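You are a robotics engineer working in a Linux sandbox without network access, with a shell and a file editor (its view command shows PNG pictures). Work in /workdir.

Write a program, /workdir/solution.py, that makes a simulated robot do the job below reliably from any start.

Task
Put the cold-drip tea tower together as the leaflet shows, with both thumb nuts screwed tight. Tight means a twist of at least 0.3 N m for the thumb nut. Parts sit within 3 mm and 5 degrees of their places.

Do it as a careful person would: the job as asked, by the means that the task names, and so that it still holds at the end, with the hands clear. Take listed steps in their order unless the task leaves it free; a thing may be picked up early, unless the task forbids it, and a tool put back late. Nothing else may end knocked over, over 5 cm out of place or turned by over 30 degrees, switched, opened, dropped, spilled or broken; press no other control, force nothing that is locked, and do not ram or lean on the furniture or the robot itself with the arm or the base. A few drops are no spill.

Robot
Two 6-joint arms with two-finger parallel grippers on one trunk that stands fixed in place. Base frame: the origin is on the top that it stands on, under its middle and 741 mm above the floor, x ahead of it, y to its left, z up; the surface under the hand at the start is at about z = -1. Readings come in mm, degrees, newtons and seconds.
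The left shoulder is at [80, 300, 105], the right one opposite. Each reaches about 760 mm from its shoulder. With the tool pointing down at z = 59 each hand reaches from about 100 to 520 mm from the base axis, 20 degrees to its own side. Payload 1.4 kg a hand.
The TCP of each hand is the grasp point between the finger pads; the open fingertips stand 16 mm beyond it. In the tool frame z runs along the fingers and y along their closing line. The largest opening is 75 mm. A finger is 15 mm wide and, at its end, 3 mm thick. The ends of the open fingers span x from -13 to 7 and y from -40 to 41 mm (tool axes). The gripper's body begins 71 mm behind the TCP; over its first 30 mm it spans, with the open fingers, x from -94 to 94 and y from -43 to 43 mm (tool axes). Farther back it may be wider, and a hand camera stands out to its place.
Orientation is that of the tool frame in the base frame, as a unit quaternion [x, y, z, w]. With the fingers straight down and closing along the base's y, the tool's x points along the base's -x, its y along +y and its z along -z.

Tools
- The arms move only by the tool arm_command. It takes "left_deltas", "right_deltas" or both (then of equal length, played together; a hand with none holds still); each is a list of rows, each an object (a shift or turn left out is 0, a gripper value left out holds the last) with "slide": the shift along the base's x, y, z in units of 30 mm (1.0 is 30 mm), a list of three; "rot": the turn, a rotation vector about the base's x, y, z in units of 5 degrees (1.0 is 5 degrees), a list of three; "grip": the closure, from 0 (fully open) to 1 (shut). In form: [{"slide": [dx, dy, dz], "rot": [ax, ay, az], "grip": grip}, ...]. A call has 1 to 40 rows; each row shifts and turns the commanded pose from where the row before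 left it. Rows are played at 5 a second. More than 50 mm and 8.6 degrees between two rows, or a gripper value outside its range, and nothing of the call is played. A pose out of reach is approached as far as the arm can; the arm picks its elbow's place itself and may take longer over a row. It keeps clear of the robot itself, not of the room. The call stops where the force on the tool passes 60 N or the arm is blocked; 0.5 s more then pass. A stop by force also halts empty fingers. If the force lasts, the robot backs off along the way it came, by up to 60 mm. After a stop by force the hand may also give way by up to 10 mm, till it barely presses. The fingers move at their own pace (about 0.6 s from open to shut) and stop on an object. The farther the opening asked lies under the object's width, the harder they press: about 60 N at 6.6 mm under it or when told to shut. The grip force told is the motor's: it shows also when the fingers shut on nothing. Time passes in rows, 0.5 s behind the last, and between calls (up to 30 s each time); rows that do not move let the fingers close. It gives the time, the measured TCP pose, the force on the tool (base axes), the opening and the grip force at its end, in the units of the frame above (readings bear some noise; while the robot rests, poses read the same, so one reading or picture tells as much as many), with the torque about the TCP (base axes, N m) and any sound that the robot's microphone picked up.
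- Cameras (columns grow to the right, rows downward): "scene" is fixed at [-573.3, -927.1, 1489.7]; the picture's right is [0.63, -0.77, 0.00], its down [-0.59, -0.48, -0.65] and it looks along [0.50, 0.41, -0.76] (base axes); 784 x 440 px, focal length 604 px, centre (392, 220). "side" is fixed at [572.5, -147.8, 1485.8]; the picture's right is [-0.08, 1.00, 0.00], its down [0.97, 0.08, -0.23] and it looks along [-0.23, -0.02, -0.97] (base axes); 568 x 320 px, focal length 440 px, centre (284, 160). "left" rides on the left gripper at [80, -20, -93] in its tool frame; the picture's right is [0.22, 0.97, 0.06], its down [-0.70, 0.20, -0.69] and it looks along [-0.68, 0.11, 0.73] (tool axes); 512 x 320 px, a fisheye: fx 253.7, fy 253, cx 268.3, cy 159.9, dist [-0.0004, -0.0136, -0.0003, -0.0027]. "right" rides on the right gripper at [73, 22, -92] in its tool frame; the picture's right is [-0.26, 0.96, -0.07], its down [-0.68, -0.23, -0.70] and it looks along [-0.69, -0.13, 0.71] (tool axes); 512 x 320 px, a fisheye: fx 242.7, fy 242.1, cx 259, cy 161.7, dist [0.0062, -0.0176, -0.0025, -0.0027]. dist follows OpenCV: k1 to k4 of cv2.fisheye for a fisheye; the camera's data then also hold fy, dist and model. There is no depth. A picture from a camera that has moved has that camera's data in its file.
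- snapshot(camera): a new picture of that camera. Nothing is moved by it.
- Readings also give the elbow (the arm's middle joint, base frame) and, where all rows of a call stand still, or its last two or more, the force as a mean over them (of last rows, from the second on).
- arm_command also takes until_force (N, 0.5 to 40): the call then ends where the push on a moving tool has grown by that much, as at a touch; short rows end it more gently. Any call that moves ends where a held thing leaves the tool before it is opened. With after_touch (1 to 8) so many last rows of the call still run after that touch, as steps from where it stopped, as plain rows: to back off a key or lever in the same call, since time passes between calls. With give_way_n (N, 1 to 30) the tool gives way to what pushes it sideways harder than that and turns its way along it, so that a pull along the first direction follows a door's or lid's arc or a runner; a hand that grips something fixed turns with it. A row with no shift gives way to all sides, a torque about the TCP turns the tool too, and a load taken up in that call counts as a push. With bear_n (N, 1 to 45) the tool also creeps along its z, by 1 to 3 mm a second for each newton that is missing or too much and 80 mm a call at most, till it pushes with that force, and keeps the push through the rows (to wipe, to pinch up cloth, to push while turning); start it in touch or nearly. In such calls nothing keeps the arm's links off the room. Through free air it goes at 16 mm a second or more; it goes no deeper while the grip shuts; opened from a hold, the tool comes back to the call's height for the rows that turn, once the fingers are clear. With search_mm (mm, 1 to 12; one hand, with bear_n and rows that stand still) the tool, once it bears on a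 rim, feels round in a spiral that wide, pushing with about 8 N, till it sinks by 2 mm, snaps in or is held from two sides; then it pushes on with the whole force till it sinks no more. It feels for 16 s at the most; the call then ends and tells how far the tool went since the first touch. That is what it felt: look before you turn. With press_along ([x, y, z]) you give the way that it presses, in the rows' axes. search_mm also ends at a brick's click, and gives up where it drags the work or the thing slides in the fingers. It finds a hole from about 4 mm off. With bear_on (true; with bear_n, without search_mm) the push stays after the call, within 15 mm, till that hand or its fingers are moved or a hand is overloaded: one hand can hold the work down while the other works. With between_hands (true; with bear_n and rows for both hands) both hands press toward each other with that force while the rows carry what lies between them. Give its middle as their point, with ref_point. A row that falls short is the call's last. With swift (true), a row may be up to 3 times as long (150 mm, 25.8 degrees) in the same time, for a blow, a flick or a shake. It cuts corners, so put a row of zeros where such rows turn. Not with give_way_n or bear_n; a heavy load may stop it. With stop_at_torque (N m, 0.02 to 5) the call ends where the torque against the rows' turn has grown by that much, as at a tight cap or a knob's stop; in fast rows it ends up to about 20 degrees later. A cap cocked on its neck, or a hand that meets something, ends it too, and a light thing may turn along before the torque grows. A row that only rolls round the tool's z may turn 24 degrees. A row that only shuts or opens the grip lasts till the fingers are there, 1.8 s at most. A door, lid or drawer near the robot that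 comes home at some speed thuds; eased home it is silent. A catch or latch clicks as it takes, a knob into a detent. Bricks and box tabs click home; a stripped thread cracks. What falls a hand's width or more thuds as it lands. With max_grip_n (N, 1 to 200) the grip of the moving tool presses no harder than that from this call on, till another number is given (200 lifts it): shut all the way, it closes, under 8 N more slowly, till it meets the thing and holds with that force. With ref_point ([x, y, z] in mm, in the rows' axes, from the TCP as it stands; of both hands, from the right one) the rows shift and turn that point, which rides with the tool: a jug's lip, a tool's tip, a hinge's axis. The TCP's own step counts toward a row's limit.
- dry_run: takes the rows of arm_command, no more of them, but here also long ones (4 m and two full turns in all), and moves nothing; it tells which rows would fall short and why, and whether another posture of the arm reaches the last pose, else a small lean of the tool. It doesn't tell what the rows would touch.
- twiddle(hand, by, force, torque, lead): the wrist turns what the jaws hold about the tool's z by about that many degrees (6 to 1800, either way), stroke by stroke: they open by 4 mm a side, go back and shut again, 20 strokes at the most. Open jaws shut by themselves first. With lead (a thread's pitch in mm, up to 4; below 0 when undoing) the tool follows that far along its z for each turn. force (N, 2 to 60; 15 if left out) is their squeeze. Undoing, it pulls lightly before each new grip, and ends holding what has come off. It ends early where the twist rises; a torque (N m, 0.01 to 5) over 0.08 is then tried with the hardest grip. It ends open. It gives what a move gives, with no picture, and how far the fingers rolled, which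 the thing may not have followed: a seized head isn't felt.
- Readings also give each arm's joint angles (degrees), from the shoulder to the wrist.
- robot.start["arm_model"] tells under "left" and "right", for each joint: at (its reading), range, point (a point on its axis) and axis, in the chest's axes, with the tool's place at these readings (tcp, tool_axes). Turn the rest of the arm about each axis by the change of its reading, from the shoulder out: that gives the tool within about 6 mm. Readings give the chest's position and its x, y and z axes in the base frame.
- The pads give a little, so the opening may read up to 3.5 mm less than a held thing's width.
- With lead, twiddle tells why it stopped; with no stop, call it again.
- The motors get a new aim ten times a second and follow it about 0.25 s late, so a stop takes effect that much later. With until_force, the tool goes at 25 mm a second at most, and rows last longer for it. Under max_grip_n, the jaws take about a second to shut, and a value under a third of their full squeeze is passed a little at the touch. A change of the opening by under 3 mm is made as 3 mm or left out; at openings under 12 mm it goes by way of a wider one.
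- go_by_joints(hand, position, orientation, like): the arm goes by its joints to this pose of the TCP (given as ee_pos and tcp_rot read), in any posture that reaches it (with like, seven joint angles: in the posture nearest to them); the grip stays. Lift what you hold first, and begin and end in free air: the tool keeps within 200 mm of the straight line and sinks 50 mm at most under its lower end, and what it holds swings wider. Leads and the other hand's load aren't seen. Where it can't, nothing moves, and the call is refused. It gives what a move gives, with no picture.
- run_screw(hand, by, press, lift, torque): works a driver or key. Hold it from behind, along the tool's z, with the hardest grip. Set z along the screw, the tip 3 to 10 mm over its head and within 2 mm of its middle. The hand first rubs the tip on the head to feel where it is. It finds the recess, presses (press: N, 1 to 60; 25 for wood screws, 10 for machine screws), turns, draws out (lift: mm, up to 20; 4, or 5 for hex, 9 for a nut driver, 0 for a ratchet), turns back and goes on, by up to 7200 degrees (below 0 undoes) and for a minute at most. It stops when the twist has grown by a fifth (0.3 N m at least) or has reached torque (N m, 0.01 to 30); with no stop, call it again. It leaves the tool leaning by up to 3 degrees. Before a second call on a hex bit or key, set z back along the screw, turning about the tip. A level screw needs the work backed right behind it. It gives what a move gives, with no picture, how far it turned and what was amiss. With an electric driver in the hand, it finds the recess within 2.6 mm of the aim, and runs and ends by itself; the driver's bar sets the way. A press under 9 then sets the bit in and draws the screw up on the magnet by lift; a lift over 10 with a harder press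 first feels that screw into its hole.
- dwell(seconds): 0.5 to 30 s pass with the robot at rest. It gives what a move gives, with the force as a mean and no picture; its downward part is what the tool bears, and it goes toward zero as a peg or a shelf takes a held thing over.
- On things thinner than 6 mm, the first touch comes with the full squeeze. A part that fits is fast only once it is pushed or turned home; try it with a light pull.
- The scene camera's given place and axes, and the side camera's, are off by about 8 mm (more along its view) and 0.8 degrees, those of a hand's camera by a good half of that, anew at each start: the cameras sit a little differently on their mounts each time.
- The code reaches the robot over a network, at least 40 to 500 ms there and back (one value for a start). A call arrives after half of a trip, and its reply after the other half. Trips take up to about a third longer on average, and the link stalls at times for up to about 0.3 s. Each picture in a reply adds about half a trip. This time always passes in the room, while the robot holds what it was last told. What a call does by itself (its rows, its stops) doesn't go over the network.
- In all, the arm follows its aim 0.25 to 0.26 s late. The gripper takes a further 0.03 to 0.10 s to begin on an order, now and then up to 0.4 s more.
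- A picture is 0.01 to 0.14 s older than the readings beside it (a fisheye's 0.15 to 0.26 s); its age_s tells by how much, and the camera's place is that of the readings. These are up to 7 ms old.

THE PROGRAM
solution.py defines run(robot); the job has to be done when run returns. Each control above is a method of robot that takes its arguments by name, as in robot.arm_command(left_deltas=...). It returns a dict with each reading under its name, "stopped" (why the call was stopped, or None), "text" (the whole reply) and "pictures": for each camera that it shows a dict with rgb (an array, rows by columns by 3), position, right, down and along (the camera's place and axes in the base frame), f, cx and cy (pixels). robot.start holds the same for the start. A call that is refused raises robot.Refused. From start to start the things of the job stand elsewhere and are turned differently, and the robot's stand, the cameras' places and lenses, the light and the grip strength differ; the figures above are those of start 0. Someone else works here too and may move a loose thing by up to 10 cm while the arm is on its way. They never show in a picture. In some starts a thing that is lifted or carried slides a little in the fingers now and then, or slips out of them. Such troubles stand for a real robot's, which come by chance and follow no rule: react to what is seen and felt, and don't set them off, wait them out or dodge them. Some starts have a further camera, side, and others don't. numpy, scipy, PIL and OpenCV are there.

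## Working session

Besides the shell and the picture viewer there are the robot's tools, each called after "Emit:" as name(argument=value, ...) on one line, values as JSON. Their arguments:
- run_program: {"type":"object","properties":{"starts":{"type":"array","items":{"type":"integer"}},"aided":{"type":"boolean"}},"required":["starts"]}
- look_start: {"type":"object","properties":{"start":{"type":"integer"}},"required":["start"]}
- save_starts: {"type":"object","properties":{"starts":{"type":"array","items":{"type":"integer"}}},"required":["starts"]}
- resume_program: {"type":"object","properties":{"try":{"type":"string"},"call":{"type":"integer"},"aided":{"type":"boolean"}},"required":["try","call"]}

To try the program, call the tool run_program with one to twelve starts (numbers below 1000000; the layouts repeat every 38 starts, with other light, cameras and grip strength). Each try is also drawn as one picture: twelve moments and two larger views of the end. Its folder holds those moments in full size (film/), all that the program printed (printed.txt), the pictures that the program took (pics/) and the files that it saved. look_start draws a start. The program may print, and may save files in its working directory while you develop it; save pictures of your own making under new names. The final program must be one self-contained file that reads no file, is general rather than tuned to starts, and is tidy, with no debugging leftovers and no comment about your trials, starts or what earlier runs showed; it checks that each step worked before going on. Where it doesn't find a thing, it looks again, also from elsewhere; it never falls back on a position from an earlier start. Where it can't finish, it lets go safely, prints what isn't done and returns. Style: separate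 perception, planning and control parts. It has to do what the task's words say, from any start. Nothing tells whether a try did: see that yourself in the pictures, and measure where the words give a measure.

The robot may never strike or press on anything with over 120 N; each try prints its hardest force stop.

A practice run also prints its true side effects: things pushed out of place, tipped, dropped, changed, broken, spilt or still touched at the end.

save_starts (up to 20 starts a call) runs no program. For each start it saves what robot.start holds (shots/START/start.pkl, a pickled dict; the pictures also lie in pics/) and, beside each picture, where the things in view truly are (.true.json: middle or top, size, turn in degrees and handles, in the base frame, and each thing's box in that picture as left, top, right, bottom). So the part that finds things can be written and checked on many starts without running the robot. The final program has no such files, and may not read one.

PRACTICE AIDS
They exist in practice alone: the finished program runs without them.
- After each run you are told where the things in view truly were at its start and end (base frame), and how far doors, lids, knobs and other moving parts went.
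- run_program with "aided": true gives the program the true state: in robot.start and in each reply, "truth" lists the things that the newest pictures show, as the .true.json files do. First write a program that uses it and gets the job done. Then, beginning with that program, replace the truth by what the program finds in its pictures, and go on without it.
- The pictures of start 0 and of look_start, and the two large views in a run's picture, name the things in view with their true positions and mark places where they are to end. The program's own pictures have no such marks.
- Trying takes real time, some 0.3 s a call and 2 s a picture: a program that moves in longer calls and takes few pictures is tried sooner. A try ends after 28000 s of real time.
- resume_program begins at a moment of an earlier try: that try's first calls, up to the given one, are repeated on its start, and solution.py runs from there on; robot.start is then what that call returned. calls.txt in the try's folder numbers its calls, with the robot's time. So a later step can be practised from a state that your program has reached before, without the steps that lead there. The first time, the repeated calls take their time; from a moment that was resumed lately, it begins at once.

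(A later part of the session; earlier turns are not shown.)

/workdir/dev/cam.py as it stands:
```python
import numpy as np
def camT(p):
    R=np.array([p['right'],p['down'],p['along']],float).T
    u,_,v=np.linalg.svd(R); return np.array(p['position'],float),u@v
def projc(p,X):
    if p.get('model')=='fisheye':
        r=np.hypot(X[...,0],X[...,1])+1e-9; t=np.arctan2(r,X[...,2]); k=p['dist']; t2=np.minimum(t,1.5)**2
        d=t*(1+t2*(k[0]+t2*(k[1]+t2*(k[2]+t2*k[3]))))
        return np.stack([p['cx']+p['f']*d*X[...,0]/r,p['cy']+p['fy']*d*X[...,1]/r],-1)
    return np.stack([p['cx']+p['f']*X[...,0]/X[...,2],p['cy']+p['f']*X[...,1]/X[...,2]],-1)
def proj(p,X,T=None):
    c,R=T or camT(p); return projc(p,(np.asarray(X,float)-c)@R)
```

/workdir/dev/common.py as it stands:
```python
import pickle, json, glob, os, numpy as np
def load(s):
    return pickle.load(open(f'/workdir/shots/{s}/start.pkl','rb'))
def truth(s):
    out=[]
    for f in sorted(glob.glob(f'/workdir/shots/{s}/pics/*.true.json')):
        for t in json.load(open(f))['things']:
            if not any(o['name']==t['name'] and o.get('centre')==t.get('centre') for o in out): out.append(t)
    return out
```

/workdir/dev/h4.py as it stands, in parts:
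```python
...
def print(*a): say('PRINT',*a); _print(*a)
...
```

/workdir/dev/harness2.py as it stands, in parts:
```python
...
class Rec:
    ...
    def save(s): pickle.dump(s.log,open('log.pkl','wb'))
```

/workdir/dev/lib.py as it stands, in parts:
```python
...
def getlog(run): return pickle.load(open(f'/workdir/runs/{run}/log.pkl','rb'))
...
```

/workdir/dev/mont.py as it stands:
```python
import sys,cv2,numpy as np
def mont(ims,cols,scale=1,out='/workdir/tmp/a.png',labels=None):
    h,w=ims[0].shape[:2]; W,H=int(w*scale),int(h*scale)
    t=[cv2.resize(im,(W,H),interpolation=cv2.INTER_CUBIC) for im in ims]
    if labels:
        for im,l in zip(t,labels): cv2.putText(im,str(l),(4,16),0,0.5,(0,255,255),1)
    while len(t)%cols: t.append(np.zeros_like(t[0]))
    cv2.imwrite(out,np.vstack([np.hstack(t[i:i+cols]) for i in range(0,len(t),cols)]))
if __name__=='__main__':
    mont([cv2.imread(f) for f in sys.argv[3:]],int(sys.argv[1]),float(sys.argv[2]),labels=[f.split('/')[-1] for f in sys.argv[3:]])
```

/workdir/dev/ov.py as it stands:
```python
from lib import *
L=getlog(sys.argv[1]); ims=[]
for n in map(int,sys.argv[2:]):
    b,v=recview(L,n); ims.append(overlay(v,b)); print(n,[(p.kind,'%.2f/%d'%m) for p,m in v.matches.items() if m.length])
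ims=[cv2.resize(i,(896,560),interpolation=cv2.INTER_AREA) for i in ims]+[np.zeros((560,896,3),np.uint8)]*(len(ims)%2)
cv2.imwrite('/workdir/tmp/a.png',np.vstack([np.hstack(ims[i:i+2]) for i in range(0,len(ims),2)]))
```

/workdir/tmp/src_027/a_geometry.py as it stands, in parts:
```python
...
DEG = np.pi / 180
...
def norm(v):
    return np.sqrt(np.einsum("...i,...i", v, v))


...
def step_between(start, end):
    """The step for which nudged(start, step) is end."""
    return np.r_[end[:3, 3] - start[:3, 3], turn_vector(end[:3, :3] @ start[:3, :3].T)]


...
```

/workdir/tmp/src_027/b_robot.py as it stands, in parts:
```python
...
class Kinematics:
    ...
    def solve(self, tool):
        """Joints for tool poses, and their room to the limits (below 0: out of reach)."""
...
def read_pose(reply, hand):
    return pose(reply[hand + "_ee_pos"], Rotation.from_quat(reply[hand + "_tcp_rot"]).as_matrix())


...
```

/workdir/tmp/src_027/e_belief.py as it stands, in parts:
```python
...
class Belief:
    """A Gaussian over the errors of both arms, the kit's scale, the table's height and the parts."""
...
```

```bash
cd /workdir/dev; cat lib.py | head -60; cat > u1.py <<'E'
from lib import *
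import sys
run,a,b=sys.argv[1],int(sys.argv[2]),int(sys.argv[3])
L=getlog(run)
bel=Belief(L[0][2])
np.set_printoptions(precision=2,suppress=True,linewidth=200,floatmode='fixed')
prev={}
for n in range(a,b+1):
    name,k,o=L[n]
    if name!='arm_command': print(n,name); continue
    h='left' if 'left_deltas' in k else 'right'
    m=bel.models[h]; q=m.solve(read_pose(o,h))[0]; c=m.solve(o['cmd'])[0]
    p=prev.get(h,(q,c)); prev[h]=(q,c)
    print(n,h[0],len(k[h+'_deltas']),'dcmd',(c-p[1])/DEG,'dq',(q-p[0])/DEG,'lag',(c-q)/DEG,'F',np.round(o[h+'_wrist_force']),'gap',o[h+'_finger_gap'],'STOP' if o['stopped'] else '')
E
python u1.py 028_start58 646 664; python u1.py 028_start54 618 629;  python u1.py 028_start52 358 368 | cut -c1-20,150-
```

```text
import os; os.environ['OPENBLAS_NUM_THREADS']='1'
import glob as _g
for _f in sorted(_g.glob('/workdir/src/*.py'))+['/workdir/dev/aid.py']: exec(compile(open(_f).read(),_f,'exec'))
import pickle,json,glob,os,sys,time
from common import load,truth
from cam import camT,proj,projc
from mont import mont
np.set_printoptions(precision=2,suppress=True,linewidth=200)
rpose=read_pose
def getlog(run): return pickle.load(open(f'/workdir/runs/{run}/log.pkl','rb'))
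LENS={}
def logview(L,n):
    o=L[n][2]; d=o['rec']; shot=dict(o['pictures'][d['hand']])
    if isinstance(shot['rgb'],str): shot['rgb']=np.ascontiguousarray(cv2.imread(shot['rgb'])[...,::-1])
    return View(d['hand'],LENS.setdefault((id(L),d['hand']),Lens(shot)),d['joints'],d['gaps'],Picture(shot['rgb']))
def setparts(b,parts):
    for p,(k,c,l) in zip(b.kit,parts): p.carrier=b.kit[c] if isinstance(c,int) else c; p.local=l
def recview(L,n):
    d=L[n][2]['rec']; b=Belief(L[0][2]); b.covariance*=0; v=logview(L,n)
    if 'matches' in d:
        setparts(b,d['parts']); b.state=d['state'].copy(); v.matches={p:Match(*m) for p,m in zip(b.kit,d['matches'])}; return b,v
    P=[]
    for k,c,l in d['parts']: P.append([p for p in b.kit if p.kind==k and p not in P][0])
    b.state[:62]=d['state'][:62]
    for i,(p,(k,c,l)) in enumerate(zip(P,d['parts'])): p.carrier=P[c] if isinstance(c,int) else c; p.local=l; b.state[p.slot]=d['state'][62+6*i:68+6*i]
    return b,v
def ck(run,tag='0'):
    d=pickle.load(open(f'/workdir/runs/{run}/ck_{tag}.pkl','rb')); b=Belief(getlog(run)[0][2]); setparts(b,d['parts']); b.state,b.covariance=d['state'],d['cov']; H={}
    for k,v in d['heaps'].items(): H[k]=Heap.__new__(Heap); H[k].__dict__.update(v)
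    return b,H
def report(b,T):
    O=tobjs(T,tscale(T)); out=[]
    for p in b.kit:
        if not p.located: out.append(p.kind+':MISSING'); continue
        k,G=min(O,key=lambda o:norm(o[1][:2,3]-b.frame(p)[:2,3])+5*(o[0]!=p.kind)); d=norm(G[:2,3]-b.frame(p)[:2,3])
        out.append('%.0f'%d if k==p.kind and d<12 else '%s:?(%s %.0f)'%(p.kind,k,d))
    return ' '.join(out)
def profile(b,v,part,R,z0,z1,k=12):
    F,s=v.poses(b,[part])[part]; eye=inverse(F)[:3,3]; side=unit(np.cross(EZ,eye))
    x,z=np.meshgrid(np.arange(-R,R,1/k),np.arange(z1,z0,-1/k)); P=x[...,None]*side+z[...,None]*EZ
    u=v.lens.project(apply(F,P.reshape(-1,3)*s)).reshape(x.shape+(2,)).astype(np.float32)
    im=cv2.remap(np.clip(255*(v.picture.rgb[...,::-1]/255.)**.7,0,255).astype(np.uint8),u,None,cv2.INTER_CUBIC)
    pts=part.shape.outline(eye/s)[0]; n=unit(eye*[1,1,0]); e=eye/s; t=(-e@n)/((pts-e)@n); q=e+t[:,None]*(pts-e)
    for p in q: cv2.circle(im,(int((p@side+R)*k),int((z1-p[2])*k)),1,(255,0,255),-1)
    for zz in range(int(np.ceil(z0/5)*5),int(z1),5): cv2.line(im,(0,int((z1-zz)*k)),(8,int((z1-zz)*k)),(0,255,255)); cv2.putText(im,str(zz),(10,int((z1-zz)*k)+4),0,.35,(0,255,255))
    return im
def world(st):
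    s0=load(st); T=truth(st); b=Belief(s0); s=tscale(T); b.state[60]=s; b.state[61]=tlevel(T,s)
    for k,F in tobjs(T,s): b.put([p for p in b.kit if p.kind==k and not p.located][0],TABLE,F,on_table(1))
    reg=(TruthTerrain(T).distance((CELLS+20*EZ).reshape(-1,3)).reshape(CELLS.shape[:2])<8)|(CELLS[...,1]<min(-520,min(F[1,3] for k,F in tobjs(T,s))-70))
    return s0,T,b,[Heap(reg,150,295)]
646 r 29 dcmd [0.00 0.00 0.00 0.00 0.00 0.00] dq [0.00 0.00 0.00 0.00 0.00 0.00] lag [-0.03  1.17 -2.37  0.57  0.24 -0.11] F [1.00 4.00 3.00] gap 25.2 
647 snapshot
648 r 2 dcmd [ 0.08 -0.81  2.49 -1.88 -0.01  0.18] dq [-0.09  0.75 -0.92 -0.81  0.00  0.06] lag [ 0.15 -0.39  1.04 -0.50  0.22  0.02] F [ -2.00 -10.00  -8.00] gap 25.2 
649 r 1 dcmd [-0.02 -0.45  0.73 -0.07  0.00 -0.07] dq [-0.07  0.14  0.06  0.38  0.11  0.03] lag [ 0.20 -0.98  1.71 -0.95  0.11 -0.08] F [ 2.00 11.00  5.00] gap 25.2 
650 r 1 dcmd [-0.02 -0.31  0.49 -0.30 -0.15 -0.12] dq [ 0.07 -0.18  0.48 -0.16 -0.09 -0.09] lag [ 0.11 -1.10  1.73 -1.09  0.06 -0.11] F [0.00 5.00 2.00] gap 25.2 
651 snapshot
652 r 7 dcmd [ 0.01 -1.99  5.58 -3.84 -0.05  0.14] dq [-0.08 -2.85  6.68 -5.46 -0.15  0.01] lag [ 0.20 -0.25  0.63  0.53  0.15  0.02] F [0.00 4.00 3.00] gap 25.2 
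653 snapshot
654 r 2 dcmd [-0.04  3.57 -8.01  5.80 -0.23 -0.08] dq [ 0.13  3.88 -8.82  6.90  0.02 -0.00] lag [ 0.03 -0.57  1.43 -0.56 -0.10 -0.06] F [-0.00 -8.00 -8.00] gap 25.2 
655 r 1 dcmd [-0.01 -0.49  0.80 -0.97  0.01 -0.03] dq [-0.09  0.30 -0.34  0.15  0.04 -0.03] lag [ 0.11 -1.35  2.58 -1.68 -0.13 -0.05] F [-1.00 -0.00 -2.00] gap 25.2 
656 snapshot
657 r 7 dcmd [ 0.07 -2.63  6.58 -4.56 -0.05 -0.00] dq [ 0.01 -3.67  8.36 -6.83 -0.11  0.10] lag [ 0.16 -0.31  0.79  0.59 -0.07 -0.16] F [1.00 7.00 7.00] gap 25.2 
658 snapshot
659 r 2 dcmd [-0.41  3.38 -7.79  5.81 -0.39 -0.28] dq [-0.40  3.38 -7.70  6.33 -0.34 -0.29] lag [ 0.15 -0.31  0.71  0.07 -0.12 -0.16] F [-2.00 -8.00 -7.00] gap 25.2 
660 snapshot
661 r 7 dcmd [ 0.01 -2.90  7.43 -5.34  0.16  0.09] dq [ 0.07 -2.52  6.39 -5.84  0.05 -0.00] lag [ 0.09 -0.69  1.74  0.57 -0.01 -0.07] F [0.00 7.00 8.00] gap 25.2 
662 snapshot
663 r 3 dcmd [ 0.46  2.03 -5.94  4.74  0.37  0.48] dq [ 0.43  1.66 -4.96  5.32  0.15  0.51] lag [ 0.12 -0.32  0.76 -0.01  0.21 -0.10] F [-1.00 -8.00 -7.00] gap 25.2 
664 r 1 dcmd [ 0.09  0.05  0.02 -0.56  0.30 -0.23] dq [-0.02  1.82 -3.72  1.81 -0.01 -0.19] lag [ 0.23 -2.09  4.50 -2.38  0.53 -0.14] F [ -1.00 -10.00  -8.00] gap 25.2 
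618 l 1 dcmd [0.00 0.00 0.00 0.00 0.00 0.00] dq [0.00 0.00 0.00 0.00 0.00 0.00] lag [ 0.16 -0.34  0.39 -0.32  0.30  0.50] F [-2.00  3.00 -4.00] gap 74.2 
619 l 18 dcmd [ -5.22  37.98 -26.85  -3.86  21.85  16.94] dq [ -5.15  37.79 -26.84  -4.83  21.70  16.15] lag [ 0.09 -0.15  0.38  0.65  0.45  1.30] F [-3.00  6.00 -2.00] gap 74.2 
620 snapshot
621 l 5 dcmd [  0.14  -0.86  14.81 -14.32  -0.10  -0.01] dq [  0.18  -1.50  15.52 -12.99  -0.05   1.52] lag [ 0.05  0.49 -0.33 -0.68  0.39 -0.23] F [ 2.00 -7.00  7.00] gap 74.2 
622 l 6 dcmd [-0.27  5.03 -3.69 -1.55  0.04 -0.68] dq [-0.12  1.20 -1.70  0.39  0.23 -0.22] lag [-0.10  4.32 -2.31 -2.62  0.20 -0.69] F [ 2.00 -6.00  9.00] gap 74.2 STOP
623 l 8 dcmd [ 0.30 -4.20 -6.60 11.60 -0.09  0.80] dq [ 0.65 -0.33 -7.34  7.46  0.48  0.17] lag [-0.45  0.46 -1.58  1.52 -0.37 -0.05] F [-3.00  5.00 -2.00] gap 74.2 
624 l 1 dcmd [0.00 0.00 0.00 0.00 0.00 0.00] dq [-0.02 -0.12  0.25 -0.25 -0.05  0.07] lag [-0.43  0.58 -1.83  1.77 -0.32 -0.13] F [-2.00  6.00 -3.00] gap 74.2 
625 l 3 dcmd [-0.25  0.21 -5.20  4.92 -0.31 -0.61] dq [-0.26  0.68 -5.20  5.36 -0.49 -0.15] lag [-0.42  0.10 -1.82  1.33 -0.13 -0.58] F [ -3.00  10.00 -10.00] gap 74.2 
626 snapshot
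627 l 5 dcmd [ -0.04  -0.96  15.30 -15.06   0.51   0.40] dq [ -0.57  -1.23  13.27 -13.34   0.07  -0.35] lag [ 0.11  0.37  0.22 -0.39  0.31  0.17] F [-0.00 -2.00  3.00] gap 74.2 
628 l 6 dcmd [ 0.03  4.99 -3.49 -1.36 -0.28 -0.27] dq [ 0.07  2.00 -2.72  0.88  0.31 -0.32] lag [ 0.07  3.35 -0.56 -2.63 -0.29  0.21] F [ 2.00 -7.00  7.00] gap 74.2 STOP
629 l 11 dcmd [  0.03  -2.60 -12.20  14.88   0.44  -0.07] dq [  0.18  -0.16 -10.20  10.01   0.16   0.07] lag [-0.07  0.92 -2.57  2.24 -0.02  0.07] F [-3.00  9.00 -4.00] gap 74.2 
358 r 1 dcmd [0.00 00.8 
359 r 1 dcmd [-0.10 -4.00] gap 40.8 
360 r 1 dcmd [-0.05 00] gap 40.8 
361 r 2 dcmd [-0.03 -3.00] gap 40.8 
362 r 1 dcmd [0.00 0 gap 0.0 
363 r 1 dcmd [0.00 0p 40.5 
364 r 12 dcmd [ -6.7[-7.00 -2.00 -3.00] gap 40.5 
365 snapshot
366 r 27 dcmd [-88.4[2.00 1.00 5.00] gap 40.5 
367 l 1 dcmd [0.00 08.1 
368 l 23 dcmd [-33.4[ 0.00 -0.00  2.00] gap 38.1 
```

```bash
cd /workdir/dev; python ov.py 028_start61 416 418 430 463
```

```text
416 [('base', '0.61/194'), ('shelf', '0.78/266'), ('shelf', '0.82/262'), ('sleeve', '0.08/75'), ('sleeve', '1.03/204'), ('tall beaker', '0.70/296'), ('short beaker', '0.47/103'), ('press', '0.55/123'), ('carafe', '1.33/59')]
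418 [('base', '0.45/197'), ('shelf', '0.82/253'), ('shelf', '0.96/305'), ('sleeve', '0.22/73'), ('sleeve', '1.07/211'), ('tall beaker', '0.73/318'), ('short beaker', '0.74/128'), ('press', '0.33/127'), ('carafe', '0.87/77')]
430 [('base', '0.44/167'), ('shelf', '0.67/337'), ('shelf', '0.89/332'), ('sleeve', '0.78/94'), ('sleeve', '1.16/203'), ('tall beaker', '0.77/255'), ('short beaker', '0.51/169'), ('press', '0.78/181'), ('carafe', '0.91/98')]
463 [('base', '0.48/214'), ('shelf', '0.84/296'), ('shelf', '0.90/362'), ('sleeve', '0.08/69'), ('sleeve', '0.86/210'), ('tall beaker', '0.72/273'), ('short beaker', '0.84/132'), ('press', '0.38/114'), ('carafe', '0.77/93')]
```

View /workdir/tmp/a.png

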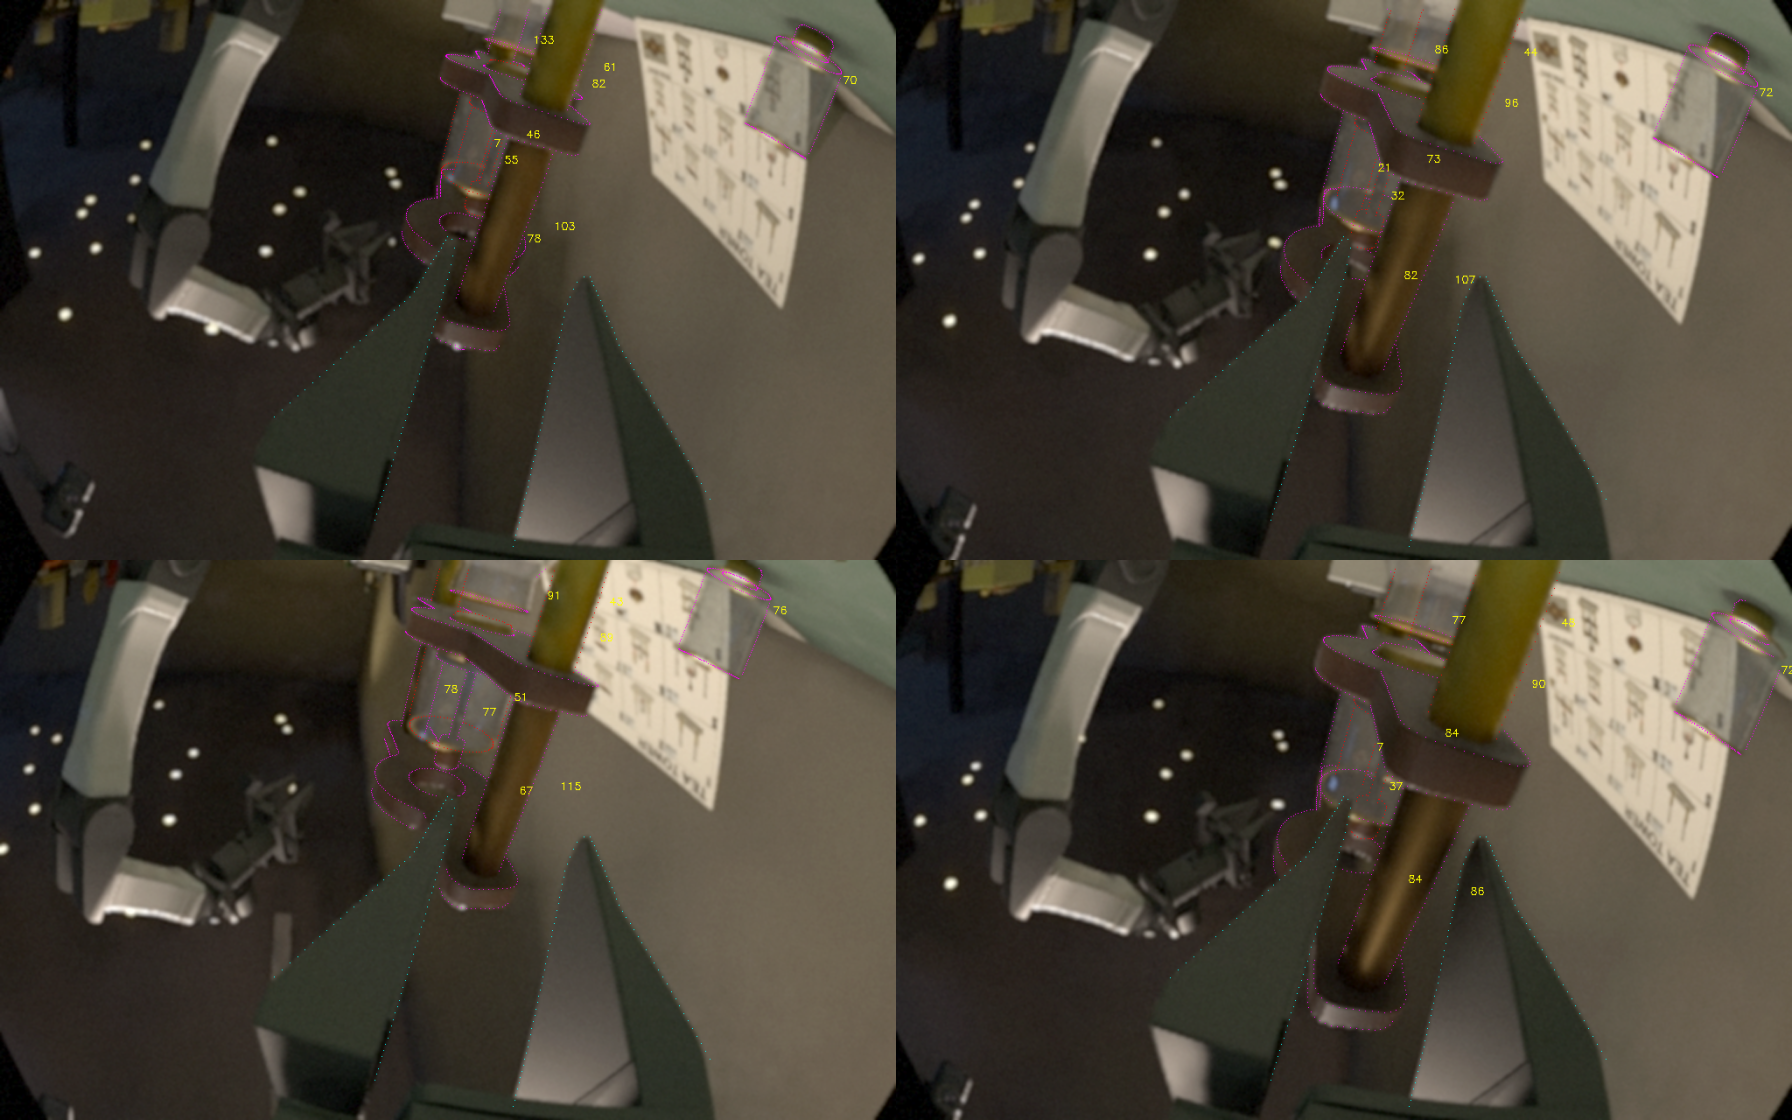

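```bash
cd /workdir; cat src/m_paths.py; sed -n 1,140p src/b_robot.py
```

```text
# =============================================================================
# Planning: obstacles and paths
# =============================================================================

def sphere_distance(points, spheres):
    """The distance from each point to the nearest of some spheres."""
    centres = spheres[..., :3]
    square = (norm(points)[..., None] ** 2 - 2 * points @ centres.swapaxes(-1, -2)
              + norm(centres)[..., None, :] ** 2)
    return (np.sqrt(np.abs(square)) - spheres[..., None, :, 3]).min(-1)


class Workspace:
    """What one arm has to keep clear of: table, parts, trunk, other arm, itself and the room's heaps."""

    # The room for fingertips, fingers, palm with camera, arm, hand against own arm, and all against heaps.
    NEEDED = np.array([0.5, 1.5, 3.0, 12.0, 10.0, 1.0])
    WELCOME = np.array([4.0, 6.0, 10.0, 20.0, 15.0, 12.0])
    # The further room for these on the way; then for a carried part, for it against heaps,
    # for both over the table, and for the joints.
    ON_THE_WAY = np.array([24, 24, 24, 18, 4, 12, 24, 12, 115, 0.0])
    FAR = 70.0

    def __init__(self, belief, heaps, hand, joints):
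        self.belief, self.heaps, self.hand = belief, heaps, hand
        self.frames = {part: belief.frame(part, joints) for part in belief.parts if part.carrier != hand}
        self.spheres = self.robot_spheres(joints[other_hand(hand)])

    def robot_spheres(self, other_joints):
        links = self.belief.links(other_hand(self.hand), other_joints)
        return np.r_[TRUNK_BODY, arm_body(links) + [0, 0, 0, 26], moved(links[-1], ROUGH_HAND_BODY) + [0, 0, 0, 8]]

    def with_other(self, joints):
        """This workspace with the other arm in another posture."""
        other = copy.copy(self)
        other.spheres = self.robot_spheres(joints)
        return other

    def changed(self, frames):
        """This workspace with some parts elsewhere, or (for None) without them."""
        other = copy.copy(self)
        other.frames = {part: at for part, at in {**self.frames, **frames}.items() if at is not None}
        return other

    def room(self, spheres):
        """The distances from each sphere to the nearest solid and to the nearest heap."""
        points, scale = spheres[..., :3].reshape(-1, 3), self.belief.scale
        best = np.minimum(foot_distance(points), sphere_distance(points, self.spheres))
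        best = np.minimum(best, points[:, 2] - self.belief.level)
        for part, frame in self.frames.items():
            local = (points - frame[:3, 3]) @ frame[:3, :3] / scale
            near = (norm(local[:, :2]) < part.shape.radius + self.FAR) & (local[:, 2] < part.shape.height + self.FAR)
            if near.any():
                best[near] = np.minimum(best[near], scale * part.shape.distance(local[near]))
        heaps = np.min([heap.distance(points) for heap in self.heaps], 0)
        return np.reshape([best, heaps], (2,) + spheres.shape[:-1]) - spheres[..., 3]

    def margins(self, q, gap):
        """For a stack of postures, the room of each piece of the arm beyond what it needs."""
        links, mount = self.belief.links(self.hand, q), self.belief.mount(self.hand)
        spheres = hand_body(gap, mount)
        hand, arm = moved(links[-1], spheres), arm_body(links)
        room, heaps = self.room(np.concatenate([hand, arm[:, 2:]], 1))
        group = np.full(room.shape[1], 3)
        group[:len(spheres)] = np.digitize(-spheres[:, 2], [0, 70])
        rough = hand[:, spheres[:, 3] > 9]
        rough = np.concatenate([rough, hand[:, [0, len(FINGER_BODY)]]], 1)
        own = (sphere_distance(rough[..., :3], arm[:, :13]) - rough[..., 3]).min(1)
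        return np.stack([room[:, group == i].min(1) for i in range(4)] + [own, heaps.min(1)], 1) - self.NEEDED

    def strain(self, tools, gap, where=True):
        """How awkward it is to have the tool at these poses; infinite where it cannot be."""
        q, room = self.belief.joints_for(self.hand, tools)
        reached = np.flatnonzero((room > 0.5 * DEG) & where)
        cost = np.full(room.size, np.inf)
        for some in np.array_split(reached, len(reached) // 300 + 1) if len(reached) else []:
            margins = self.margins(q.reshape(-1, 6)[some], gap)
            tight = np.exp(-np.c_[margins.clip(0) / self.WELCOME, room.ravel()[some] / (5 * DEG)])
            cost[some] = np.where(margins.min(1) > 0, tight.sum(1) + 3 * tight.max(1) ** 6, np.inf)
        return cost.reshape(room.shape)

    def clearance(self, q, gap, load):
        """The margins of postures on the way; load holds the spheres of a carried part in the tool frame."""
        model, carried = self.belief.models[self.hand], np.full((len(q), 2), 999.0)
        links = self.belief.links(self.hand, q)
        spheres = moved(links[-1], ROUGH_HAND_BODY if load is None else load)
        if load is not None:
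            own = sphere_distance(spheres[..., :3], arm_body(links)[:, :13]) - spheres[..., 3]
            carried = np.minimum(self.room(spheres), own).min(2).T
        back, spare = model.solve(model.tool(q))
        spare = np.where(np.abs(back - q).max(1) < 1e-3, 300 * spare, -99)
        return np.c_[self.margins(q, gap), carried, spheres[..., 2].min(1), spare]

    def path(self, start, goal, gap, load=None):
        """A clear way between two postures as one posture for each row, slow where it is narrow."""
        clearance = functools.partial(self.clearance, gap=gap, load=load)
        for share, slope, tries in ((1, 0.3, 250), (0.8, 0.15, 400), (0.5, 0.06, 600)):
            corners = PathFinder(clearance, start, goal, share * self.ON_THE_WAY, slope).find(tries)
            if corners is not None:
                line, bends = densified(corners)
                pace = np.clip(6 + 0.9 * clearance(line)[:, [0, 1, 2, 3, 6]].min(1), 6, 45 if load is None else 32)
                return timed(self.belief.models[self.hand], line, np.minimum(pace, 9 / (bends + 0.01)))
        return None


JOINT_LEVER = np.array([500.0, 500, 400, 260, 200, 130])


def joint_distance(a, b):
    """About how far the hand travels between two postures."""
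    return norm((a - b) * JOINT_LEVER)


def densified(corners):
    """Closely spaced postures along a path, and how sharply it bends at each."""
    line = np.concatenate([corners[:1]] + [np.linspace(a, b, 2 + int(joint_distance(a, b) / 8))[1:]
                                           for a, b in zip(corners, corners[1:])])
    ways = unit(np.diff(line, axis=0) * JOINT_LEVER)
    return line, np.r_[1.3, norm(np.diff(ways, axis=0)), 1.3]


def timed(model, line, pace, speed_up=9.0):
    """Postures a row apart along a line, within a pace (mm a row) at each point and eased between them."""
    tools = model.tool(line)
    steps = np.array([step_between(*pair) for pair in zip(tools, tools[1:])])
    lengths = np.max([norm(steps[:, :3]), 340 * norm(steps[:, 3:]), joint_distance(line[1:], line[:-1]) / 1.5], 0)
    along = np.r_[0, np.cumsum(lengths)]
    pace = np.sqrt((pace ** 2 + 2 * speed_up * np.abs(along - along[:, None])).min(1))
    rows = np.r_[0, np.cumsum(lengths * 2 / (pace[1:] + pace[:-1]))]
    ticks = np.linspace(0, rows[-1], 2 + int(rows[-1]))[1:]
    return np.array([np.interp(ticks, rows, joint) for joint in line.T]).T


class PathFinder:
    """Finds a joint path by growing trees from both ends, then shortens it."""

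    def __init__(self, clearance, start, goal, margins, slope):
        self.clearance, self.margins, self.slope = clearance, margins, slope
        self.ends, self.rng = np.array([start, goal]), np.random.default_rng(0)
        self.end_room = clearance(self.ends) - 1

    def free(self, a, b):
        """The clear stretch from a towards b; less room is asked near the path's ends."""
        line = np.linspace(a, b, 2 + int(joint_distance(a, b) / 12))
        away = np.maximum(joint_distance(line[:, None], self.ends) - 15, 0)
        needed = np.minimum(self.margins, (self.end_room + self.slope * away[..., None]).min(1))
        blocked = np.flatnonzero((self.clearance(line) < needed).any(1))
        return (True, b) if not len(blocked) else (False, line[max(blocked[0] - 2, 0)])

    def grow(self, tree, target):
        nodes = np.array([node for node, _ in tree])
        nearest = int(np.argmin(joint_distance(nodes, target)))
        reached, end = self.free(nodes[nearest], target)
        if not reached and joint_distance(end, nodes[nearest]) < 10:
            return None
        tree.append((end, nearest))
        return reached

    def find(self, tries):
        if self.free(*self.ends)[0]:
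            return list(self.ends)
        trees = [[(end, -1)] for end in self.ends]
        for attempt in range(tries):
            near, far = trees[attempt % 2], trees[1 - attempt % 2]
            centre = near[self.rng.integers(len(near))][0]
            spread = self.rng.choice([40, 100, 220]) / JOINT_LEVER
            target = np.clip(self.rng.normal(centre, spread), Kinematics.LOW, Kinematics.HIGH)
            if self.grow(near, target) is not None and self.grow(far, near[-1][0]):
                return self.shorten(self.branch(trees[0])[::-1] + self.branch(trees[1])[1:])
        return None

    @staticmethod
    def branch(tree):
        path, index = [], len(tree) - 1
        while index >= 0:
            node, index = tree[index]
            path.append(node)
        return path

    def shorten(self, path):
        for _ in range(40):
            if len(path) < 3:
                break
            i, j = np.sort(self.rng.choice(len(path) - 1, 2, replace=False))
            s, t = np.clip(self.rng.uniform(-0.3, 1.3, 2), 0, 1)
            a, b = path[i] + s * (path[i + 1] - path[i]), path[j] + t * (path[j + 1] - path[j])
            if self.free(a, b)[0]:
                path = path[:i + 1] + [a] * int(s > 0) + [b] * int(t < 1) + path[j + 1:]
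        return path


# =============================================================================
# Model of the robot
# =============================================================================

class Kinematics:
    """Closed-form kinematics of one arm; joints are stacked along the last axis."""

    SHOULDER = np.array([20.0, 0.0, 105.0])
    UPPER_ARM = np.array([0.0, 0.0, 264.0])
    FOREARM = np.array([245.0, 0.0, 60.0])
    WRIST = np.array([0.0, 0.0, -74.0])
    TOOL = np.array([44.0, 0.0, 166.3])
    FLIP = np.diag([-1.0, 1.0, -1.0])
    LOW = np.array([-146, -86, 4, -87, -80, -116]) * DEG
    HIGH = np.array([146, 116, 172, 87, 80, 116]) * DEG

    def __init__(self, hand):
        self.foot = np.array([60.0, 300.0 if hand == "left" else -300.0, 0.0])

    def frames(self, q):
        """Frames of upper arm, forearm, wrist, hand motor and tool."""
        q = np.moveaxis(np.asarray(q, float), -1, 0)
        swivel = turn_about(EZ, q[0])
        upper = swivel @ turn_about(EY, q[1])
        fore = swivel @ turn_about(EY, q[1] + q[2] - np.pi / 2)
        wrist = swivel @ turn_about(EY, q[1] + q[2] + q[3] - np.pi)
        motor = wrist @ turn_about(-EX, q[4])
        tool = motor @ turn_about(-EZ, q[5]) @ self.FLIP
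        shoulder = self.foot + swivel @ self.SHOULDER
        elbow = shoulder + upper @ self.UPPER_ARM
        hinge = elbow + fore @ self.FOREARM
        centre = hinge + wrist @ self.WRIST
        return (pose(shoulder, upper), pose(elbow, fore), pose(hinge, wrist),
                pose(centre, motor), pose(centre + tool @ self.TOOL, tool))

    def tool(self, q):
        return self.frames(q)[-1]

    def axes(self, q):
        """A point on each joint's axis, the axes, and the links' frames."""
        upper, fore, wrist, motor, tool = frames = self.frames(q)
        zero = 0 * tool[..., :3, 3]
        points = [self.foot + zero] + [f[..., :3, 3] for f in (upper, fore, wrist, motor, motor)]
        axes = [EZ + zero] + 3 * [upper[..., :3, 1]] + [-wrist[..., :3, 0], tool[..., :3, 2]]
        return np.stack(points, -2), np.stack(axes, -2), frames

    def jacobian(self, q):
        points, axes, frames = self.axes(q)
        slide = np.cross(axes, frames[-1][..., None, :3, 3] - points)
        return np.concatenate([slide, axes], -1).swapaxes(-1, -2)

    def solve(self, tool):
        """Joints for tool poses, and their room to the limits (below 0: out of reach)."""
        rotation = tool[..., :3, :3]
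        centre = tool[..., :3, 3] - rotation @ self.TOOL - self.foot
        swivel = np.arctan2(centre[..., 1], centre[..., 0])
        m = turn_about(EZ, -swivel) @ rotation @ self.FLIP
        pitch = np.arctan2(m[..., 0, 2], m[..., 2, 2])
        side = np.arcsin(np.clip(m[..., 1, 2], -1, 1))
        roll = -np.arctan2(m[..., 1, 0], m[..., 1, 1])
        radius = np.hypot(centre[..., 0], centre[..., 1])
        out = radius - self.SHOULDER[0] - self.WRIST[2] * np.sin(pitch)
        up = centre[..., 2] - self.SHOULDER[2] - self.WRIST[2] * np.cos(pitch)
        a, b = norm(self.UPPER_ARM), norm(self.FOREARM)
        cosine = (out ** 2 + up ** 2 - a * a - b * b) / (2 * a * b)
        bend = np.arccos(np.clip(cosine, -1, 1))
        lift = np.arctan2(out, up) - np.arctan2(b * np.sin(bend), a + b * np.cos(bend))
        elbow = bend + np.arctan2(self.FOREARM[2], self.FOREARM[0])
        q = np.stack([swivel, lift, elbow, wrap(pitch + np.pi - lift - elbow), side, roll], -1)
        room = np.minimum(q - self.LOW, self.HIGH - q).min(-1)
        room = np.minimum(room, (bend - 14 * DEG) / 3 - np.maximum(cosine - 1, 0))
        return q, np.minimum(room, (radius - 70) / 200)


class ArmModel(Kinematics):
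    """Where tool and camera truly are, given the joints as read and the arm's errors."""

    OFFSET, FLEX, STAND, MOUNT, DRIFT = (slice(i, i + 6) for i in range(0, 30, 6))
    USUAL = np.r_[np.zeros(6), np.array([0, 0.05, 0.05, 0.36, 0.38, 0]) * DEG,
                  0, 0, 0, 0, -0.95 * DEG, 0, np.zeros(12)]
    SPREAD = np.r_[np.array([0.6, 0.6, 0.7, 2.2, 1.8, 1.8]) * DEG,
                   np.array([0, 0.015, 0.03, 0.06, 0.12, 0]) * DEG,
                   3, 3, 3, np.array([0.15, 0.35, 0.05]) * DEG,
                   6, 3, 6, np.array([0.3, 0.3, 0.2]) * DEG,
                   np.array([0.07, 0.05, 0.05, 0.09, 0.1, 0.1]) * DEG]
    PLAY = np.array([0.12, 0, 0, 0.11, 0.13, 0.03]) * DEG
    MASSES = [(1.47, (0, 0, 130)), (0.98, (122, 0, 54)), (0.47, (54, 0, -60)),
              (0.40, (0, 0, -5)), (0.65, (-35, 0, -95))]

    def __init__(self, hand, start):
        super().__init__(hand)
        self.rest = read_pose(start, hand)
        self.rest_joints = self.solve(self.rest)[0]
        self.rest_load = self.load(self.rest_joints)
        self.bracket = inverse(self.rest) @ camera_pose(start["pictures"][hand])

    def load(self, q):
        """The torques that the arm's own weight puts on its joints, in N m."""
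        points, axes, frames = self.axes(q)
        torque = np.zeros(np.shape(q))
        for i, ((mass, centre), frame) in enumerate(zip(self.MASSES, frames)):
            lever = apply(frame, centre)[..., None, :] - points
            twist = lever[..., 0] * axes[..., 1] - lever[..., 1] * axes[..., 0]
            torque[..., :i + 2] += 0.00981 * mass * twist[..., :i + 2]
        return torque

    def bend(self, load, errors):
        return errors[..., self.OFFSET] + errors[..., self.FLEX] * load + self.PLAY * np.tanh(load / 0.05)

    def stand(self, errors):
        """The arm's own frame, which is set so that the TCP reads about true at rest."""
        tip = self.tool(self.rest_joints + self.bend(self.rest_load, errors))[..., :3, 3]
        return nudged(pose(self.rest[:3, 3]), errors[..., self.STAND]) @ pose(-tip)

    def true_frames(self, q, errors):
        stand = self.stand(errors)
        bent = q + self.bend(self.load(q), errors) + errors[..., self.DRIFT]
        return [stand @ frame for frame in self.frames(bent)]

    def joints_for(self, tool, errors):
        """The joints to be read when the tool truly is at a pose, and their room."""
        bent, room = self.solve(inverse(self.stand(errors)) @ tool)
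        q = bent - self.bend(self.load(bent - errors[self.OFFSET]), errors) - errors[self.DRIFT]
        return q, np.minimum(room, self.solve(self.tool(q))[1])

    def mount(self, errors):
        return nudged(self.bracket, errors[..., self.MOUNT])


def read_pose(reply, hand):
    return pose(reply[hand + "_ee_pos"], Rotation.from_quat(reply[hand + "_tcp_rot"]).as_matrix())


def camera_pose(picture):
    axes = np.array([picture["right"], picture["down"], picture["along"]], float).T
    return pose(picture["position"], Rotation.from_matrix(axes).as_matrix())
```

```bash
cd /workdir/dev; cat > u2.py <<'E'
from lib import *
R=[]
for run in sorted(os.listdir('../runs')):
    if not run.startswith(('028','027','026')): continue
    try: L=getlog(run)
    except Exception: continue
    bel=Belief(L[0][2])
    for n,(name,k,o) in enumerate(L):
        if name!='arm_command' or 'cmd' not in o or o['stopped']: continue
        h='left' if 'left_deltas' in k else 'right'
        if 'slide' not in k[h+'_deltas'][0]: continue
        m=bel.models[h]; T=read_pose(o,h); q=m.solve(T)[0]; c=m.solve(o['cmd'])[0]
        bend=(q[2]-np.arctan2(60,245))/DEG
        R.append([bend,*((c-q)/DEG),*step_between(T,o['cmd'])[:3],*o[h+'_wrist_force'],'stop_at_torque' in k, len(k[h+'_deltas'])])
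R=np.array(R); np.save('../tmp/u2.npy',R); R=R[R[:,13]==0]
for a,b in zip([0,18,22,26,30,35,40,50,60,80,100,130],[18,22,26,30,35,40,50,60,80,100,130,180]):
    s=(R[:,0]>=a)&(R[:,0]<b)
    if s.sum(): print(a,b,s.sum(),'lag mean',np.median(R[s,1:5],0),'sd',R[s,1:5].std(0),'cart',np.median(norm(R[s,7:10])).round(1),'F',np.percentile(norm(R[s,10:13]),[50,95]))
E
python u2.py; cat > /tmp/x.py <<'E'
from lib import *
for run,ns in (('028_start58',[650,652,657]),('028_start54',[619,621,622,627,628]),('028_start55',[255,257,259])):
    L=getlog(run); bel=Belief(L[0][2])
    for n in ns:
        name,k,o=L[n]; h='left' if 'left_deltas' in k else 'right'; q,room=bel.models[h].solve(read_pose(o,h)); print(run,n,q/DEG,'bend',(q[2]-np.arctan2(60,245))/DEG,room/DEG)
print(getlog('028_start54')[622][2]['text'])
L=getlog('028_start52')
for n in range(349,364): print(n,L[n][0],{k:(v if 'deltas' not in k else len(v)) for k,v in L[n][1].items()},L[n][2].get('right_finger_gap'),L[n][2].get('right_ee_pos'),L[n][2].get('stopped'))
E
cp /tmp/x.py x.py; python x.py
```

```text
0 18 28 lag mean [ 0.01 -1.28  2.12 -1.24] sd [0.21 1.06 1.88 1.17] cart 2.6 F [ 7.77 10.31]
18 22 96 lag mean [-0.   -0.31  0.7  -0.41] sd [0.14 0.85 1.65 0.97] cart 2.1 F [ 8.28 11.07]
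22 26 154 lag mean [ 0.01 -0.19  0.35 -0.26] sd [0.2  0.79 1.79 0.94] cart 2.5 F [ 8.43 12.03]
26 30 123 lag mean [-0.04 -0.09  0.14 -0.07] sd [0.16 0.5  1.01 0.7 ] cart 2.3 F [ 7.77 11.57]
30 35 464 lag mean [-0.02 -0.05  0.13 -0.09] sd [0.14 0.55 1.03 0.76] cart 2.1 F [ 8.38 11.61]
35 40 309 lag mean [-0.01  0.16 -0.16  0.04] sd [0.16 0.52 0.94 0.84] cart 2.0 F [ 8.14 11.33]
40 50 606 lag mean [-0.01 -0.05  0.06 -0.17] sd [0.26 0.55 0.59 0.64] cart 1.9 F [ 6.61 10.22]
50 60 1554 lag mean [-0.03 -0.03  0.01 -0.12] sd [2.64 0.69 2.12 0.86] cart 2.0 F [4.8  8.89]
60 80 2842 lag mean [-0.01  0.01 -0.02 -0.06] sd [1.61 1.37 1.08 2.  ] cart 2.0 F [4.61 7.93]
80 100 3120 lag mean [-0.01 -0.02  0.03 -0.01] sd [1.24 0.91 1.09 0.86] cart 2.1 F [3.88 6.83]
100 130 3156 lag mean [ 0.04 -0.02  0.06 -0.11] sd [0.96 0.62 0.61 1.11] cart 1.9 F [3.37 6.11]
130 180 407 lag mean [-0.05  0.01  0.06 -0.12] sd [0.34 0.33 0.27 0.82] cart 1.8 F [3.27 5.17]
028_start58 650 [79.87 32.82 37.4  60.53 -1.33  2.36] bend 23.64006056670939 3.2133535222364618
028_start58 652 [79.8  29.98 44.08 55.07 -1.48  2.37] bend 30.320627006783614 5.440209002261205
028_start58 657 [79.84 30.48 43.29 55.28 -1.53  2.44] bend 29.528356841070703 5.176118947023568
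028_start54 619 [-72.85  31.17  62.26  39.1    1.76  -1.66] bend 48.498848732564014 11.499616244188006
028_start54 621 [-72.67  29.66  77.78  26.11   1.72  -0.14] bend 64.01938155321092 16.673127184403636
028_start54 622 [-72.79  30.87  76.08  26.5    1.95  -0.36] bend 62.31595453711855 16.105318179039514
028_start54 627 [-72.99  29.87  77.05  25.73   1.96  -0.63] bend 63.2900644935411 16.430021497847033
028_start54 628 [-72.92  31.88  74.34  26.61   2.27  -0.95] bend 60.57472906355209 15.5249096878507
028_start55 255 [ 43.83 -22.27  95.4   79.99  -5.18  -7.58] bend 81.63744964116817 7.010096536211705
028_start55 257 [ 43.92 -24.77 101.2   75.51  -5.12  -6.92] bend 87.435271668809 11.489888819444953
028_start55 259 [ 44.68 -19.96  96.03  80.77  -4.13  -6.45] bend 82.27023877797495 6.2287790803427585
time: 1319.4
left_ee_pos: [217.5, -228.5, 120.5]
left_tcp_rot: [0.548, 0.737, -0.248, 0.308]
left_wrist_force: [1.6, -6.1, 9.1]
left_moment: [1.44, 0.44, 0.05]
left_finger_gap: 74.2
left_gripper_force: 0.1
left_joint angles: [72.8, 30.9, 0.0, 76.0, 26.6, 88.0, 0.4]
left_elbow: [105.9, 152.1, 331.9]
right_ee_pos: [243.7, -520.5, 463.6]
right_tcp_rot: [0.329, 0.709, -0.263, 0.566]
right_wrist_force: [0.0, 0.2, -0.1]
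right_moment: [-0.02, 0.01, -0.01]
right_finger_gap: 37.1
right_gripper_force: 0.0
right_joint angles: [-50.5, -21.9, 0.0, 69.5, 55.1, 89.4, -0.2]
right_elbow: [10.1, -240.0, 350.0]
left joints allow a turn about the tool's z of: [120.0, -120.0]
chest position: [0.1, -0.1, 105.1]
chest axes: [[1.0, 0.0, 0.0001], [0.0, 1.0, 0.0], [-0.0001, 0.0, 1.0]]
stopped in row 5 (left hand): the force on the tool changed by as much as was asked; the commanded pose now lies on the row's line, as far along as the tool got
349 arm_command {'right_deltas': 1} 40.5 [299.2, 132.0, 235.9] None
350 arm_command {'right_deltas': 1} 40.5 [298.4, 132.1, 237.9] None
351 arm_command {'right_deltas': 1} 40.5 [298.5, 132.1, 238.4] None
352 arm_command {'right_deltas': 1} 40.5 [298.4, 132.1, 238.6] None
353 arm_command {'right_deltas': 1, 'max_grip_n': 200} 26.0 [297.9, 131.0, 238.9] None
354 arm_command {'right_deltas': 15, 'stop_at_torque': 0.2} 24.8 [292.4, 136.3, 230.6] None
355 arm_command {'right_deltas': 1} 40.8 [292.5, 138.2, 230.5] None
356 arm_command {'right_deltas': 16} 40.8 [299.0, 133.6, 237.4] None
357 snapshot {'camera': 'right'} None None None
358 arm_command {'right_deltas': 1} 40.8 [299.5, 132.2, 237.1] None
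359 arm_command {'right_deltas': 1} 40.8 [299.9, 132.8, 240.0] None
360 arm_command {'right_deltas': 1} 40.8 [300.4, 132.5, 242.6] None
361 arm_command {'right_deltas': 2} 40.8 [300.4, 131.8, 244.7] None
362 arm_command {'right_deltas': 1, 'max_grip_n': 200} 0.0 [297.0, 134.6, 250.3] None
363 arm_command {'right_deltas': 1} 40.5 [300.6, 133.8, 244.2] None
```

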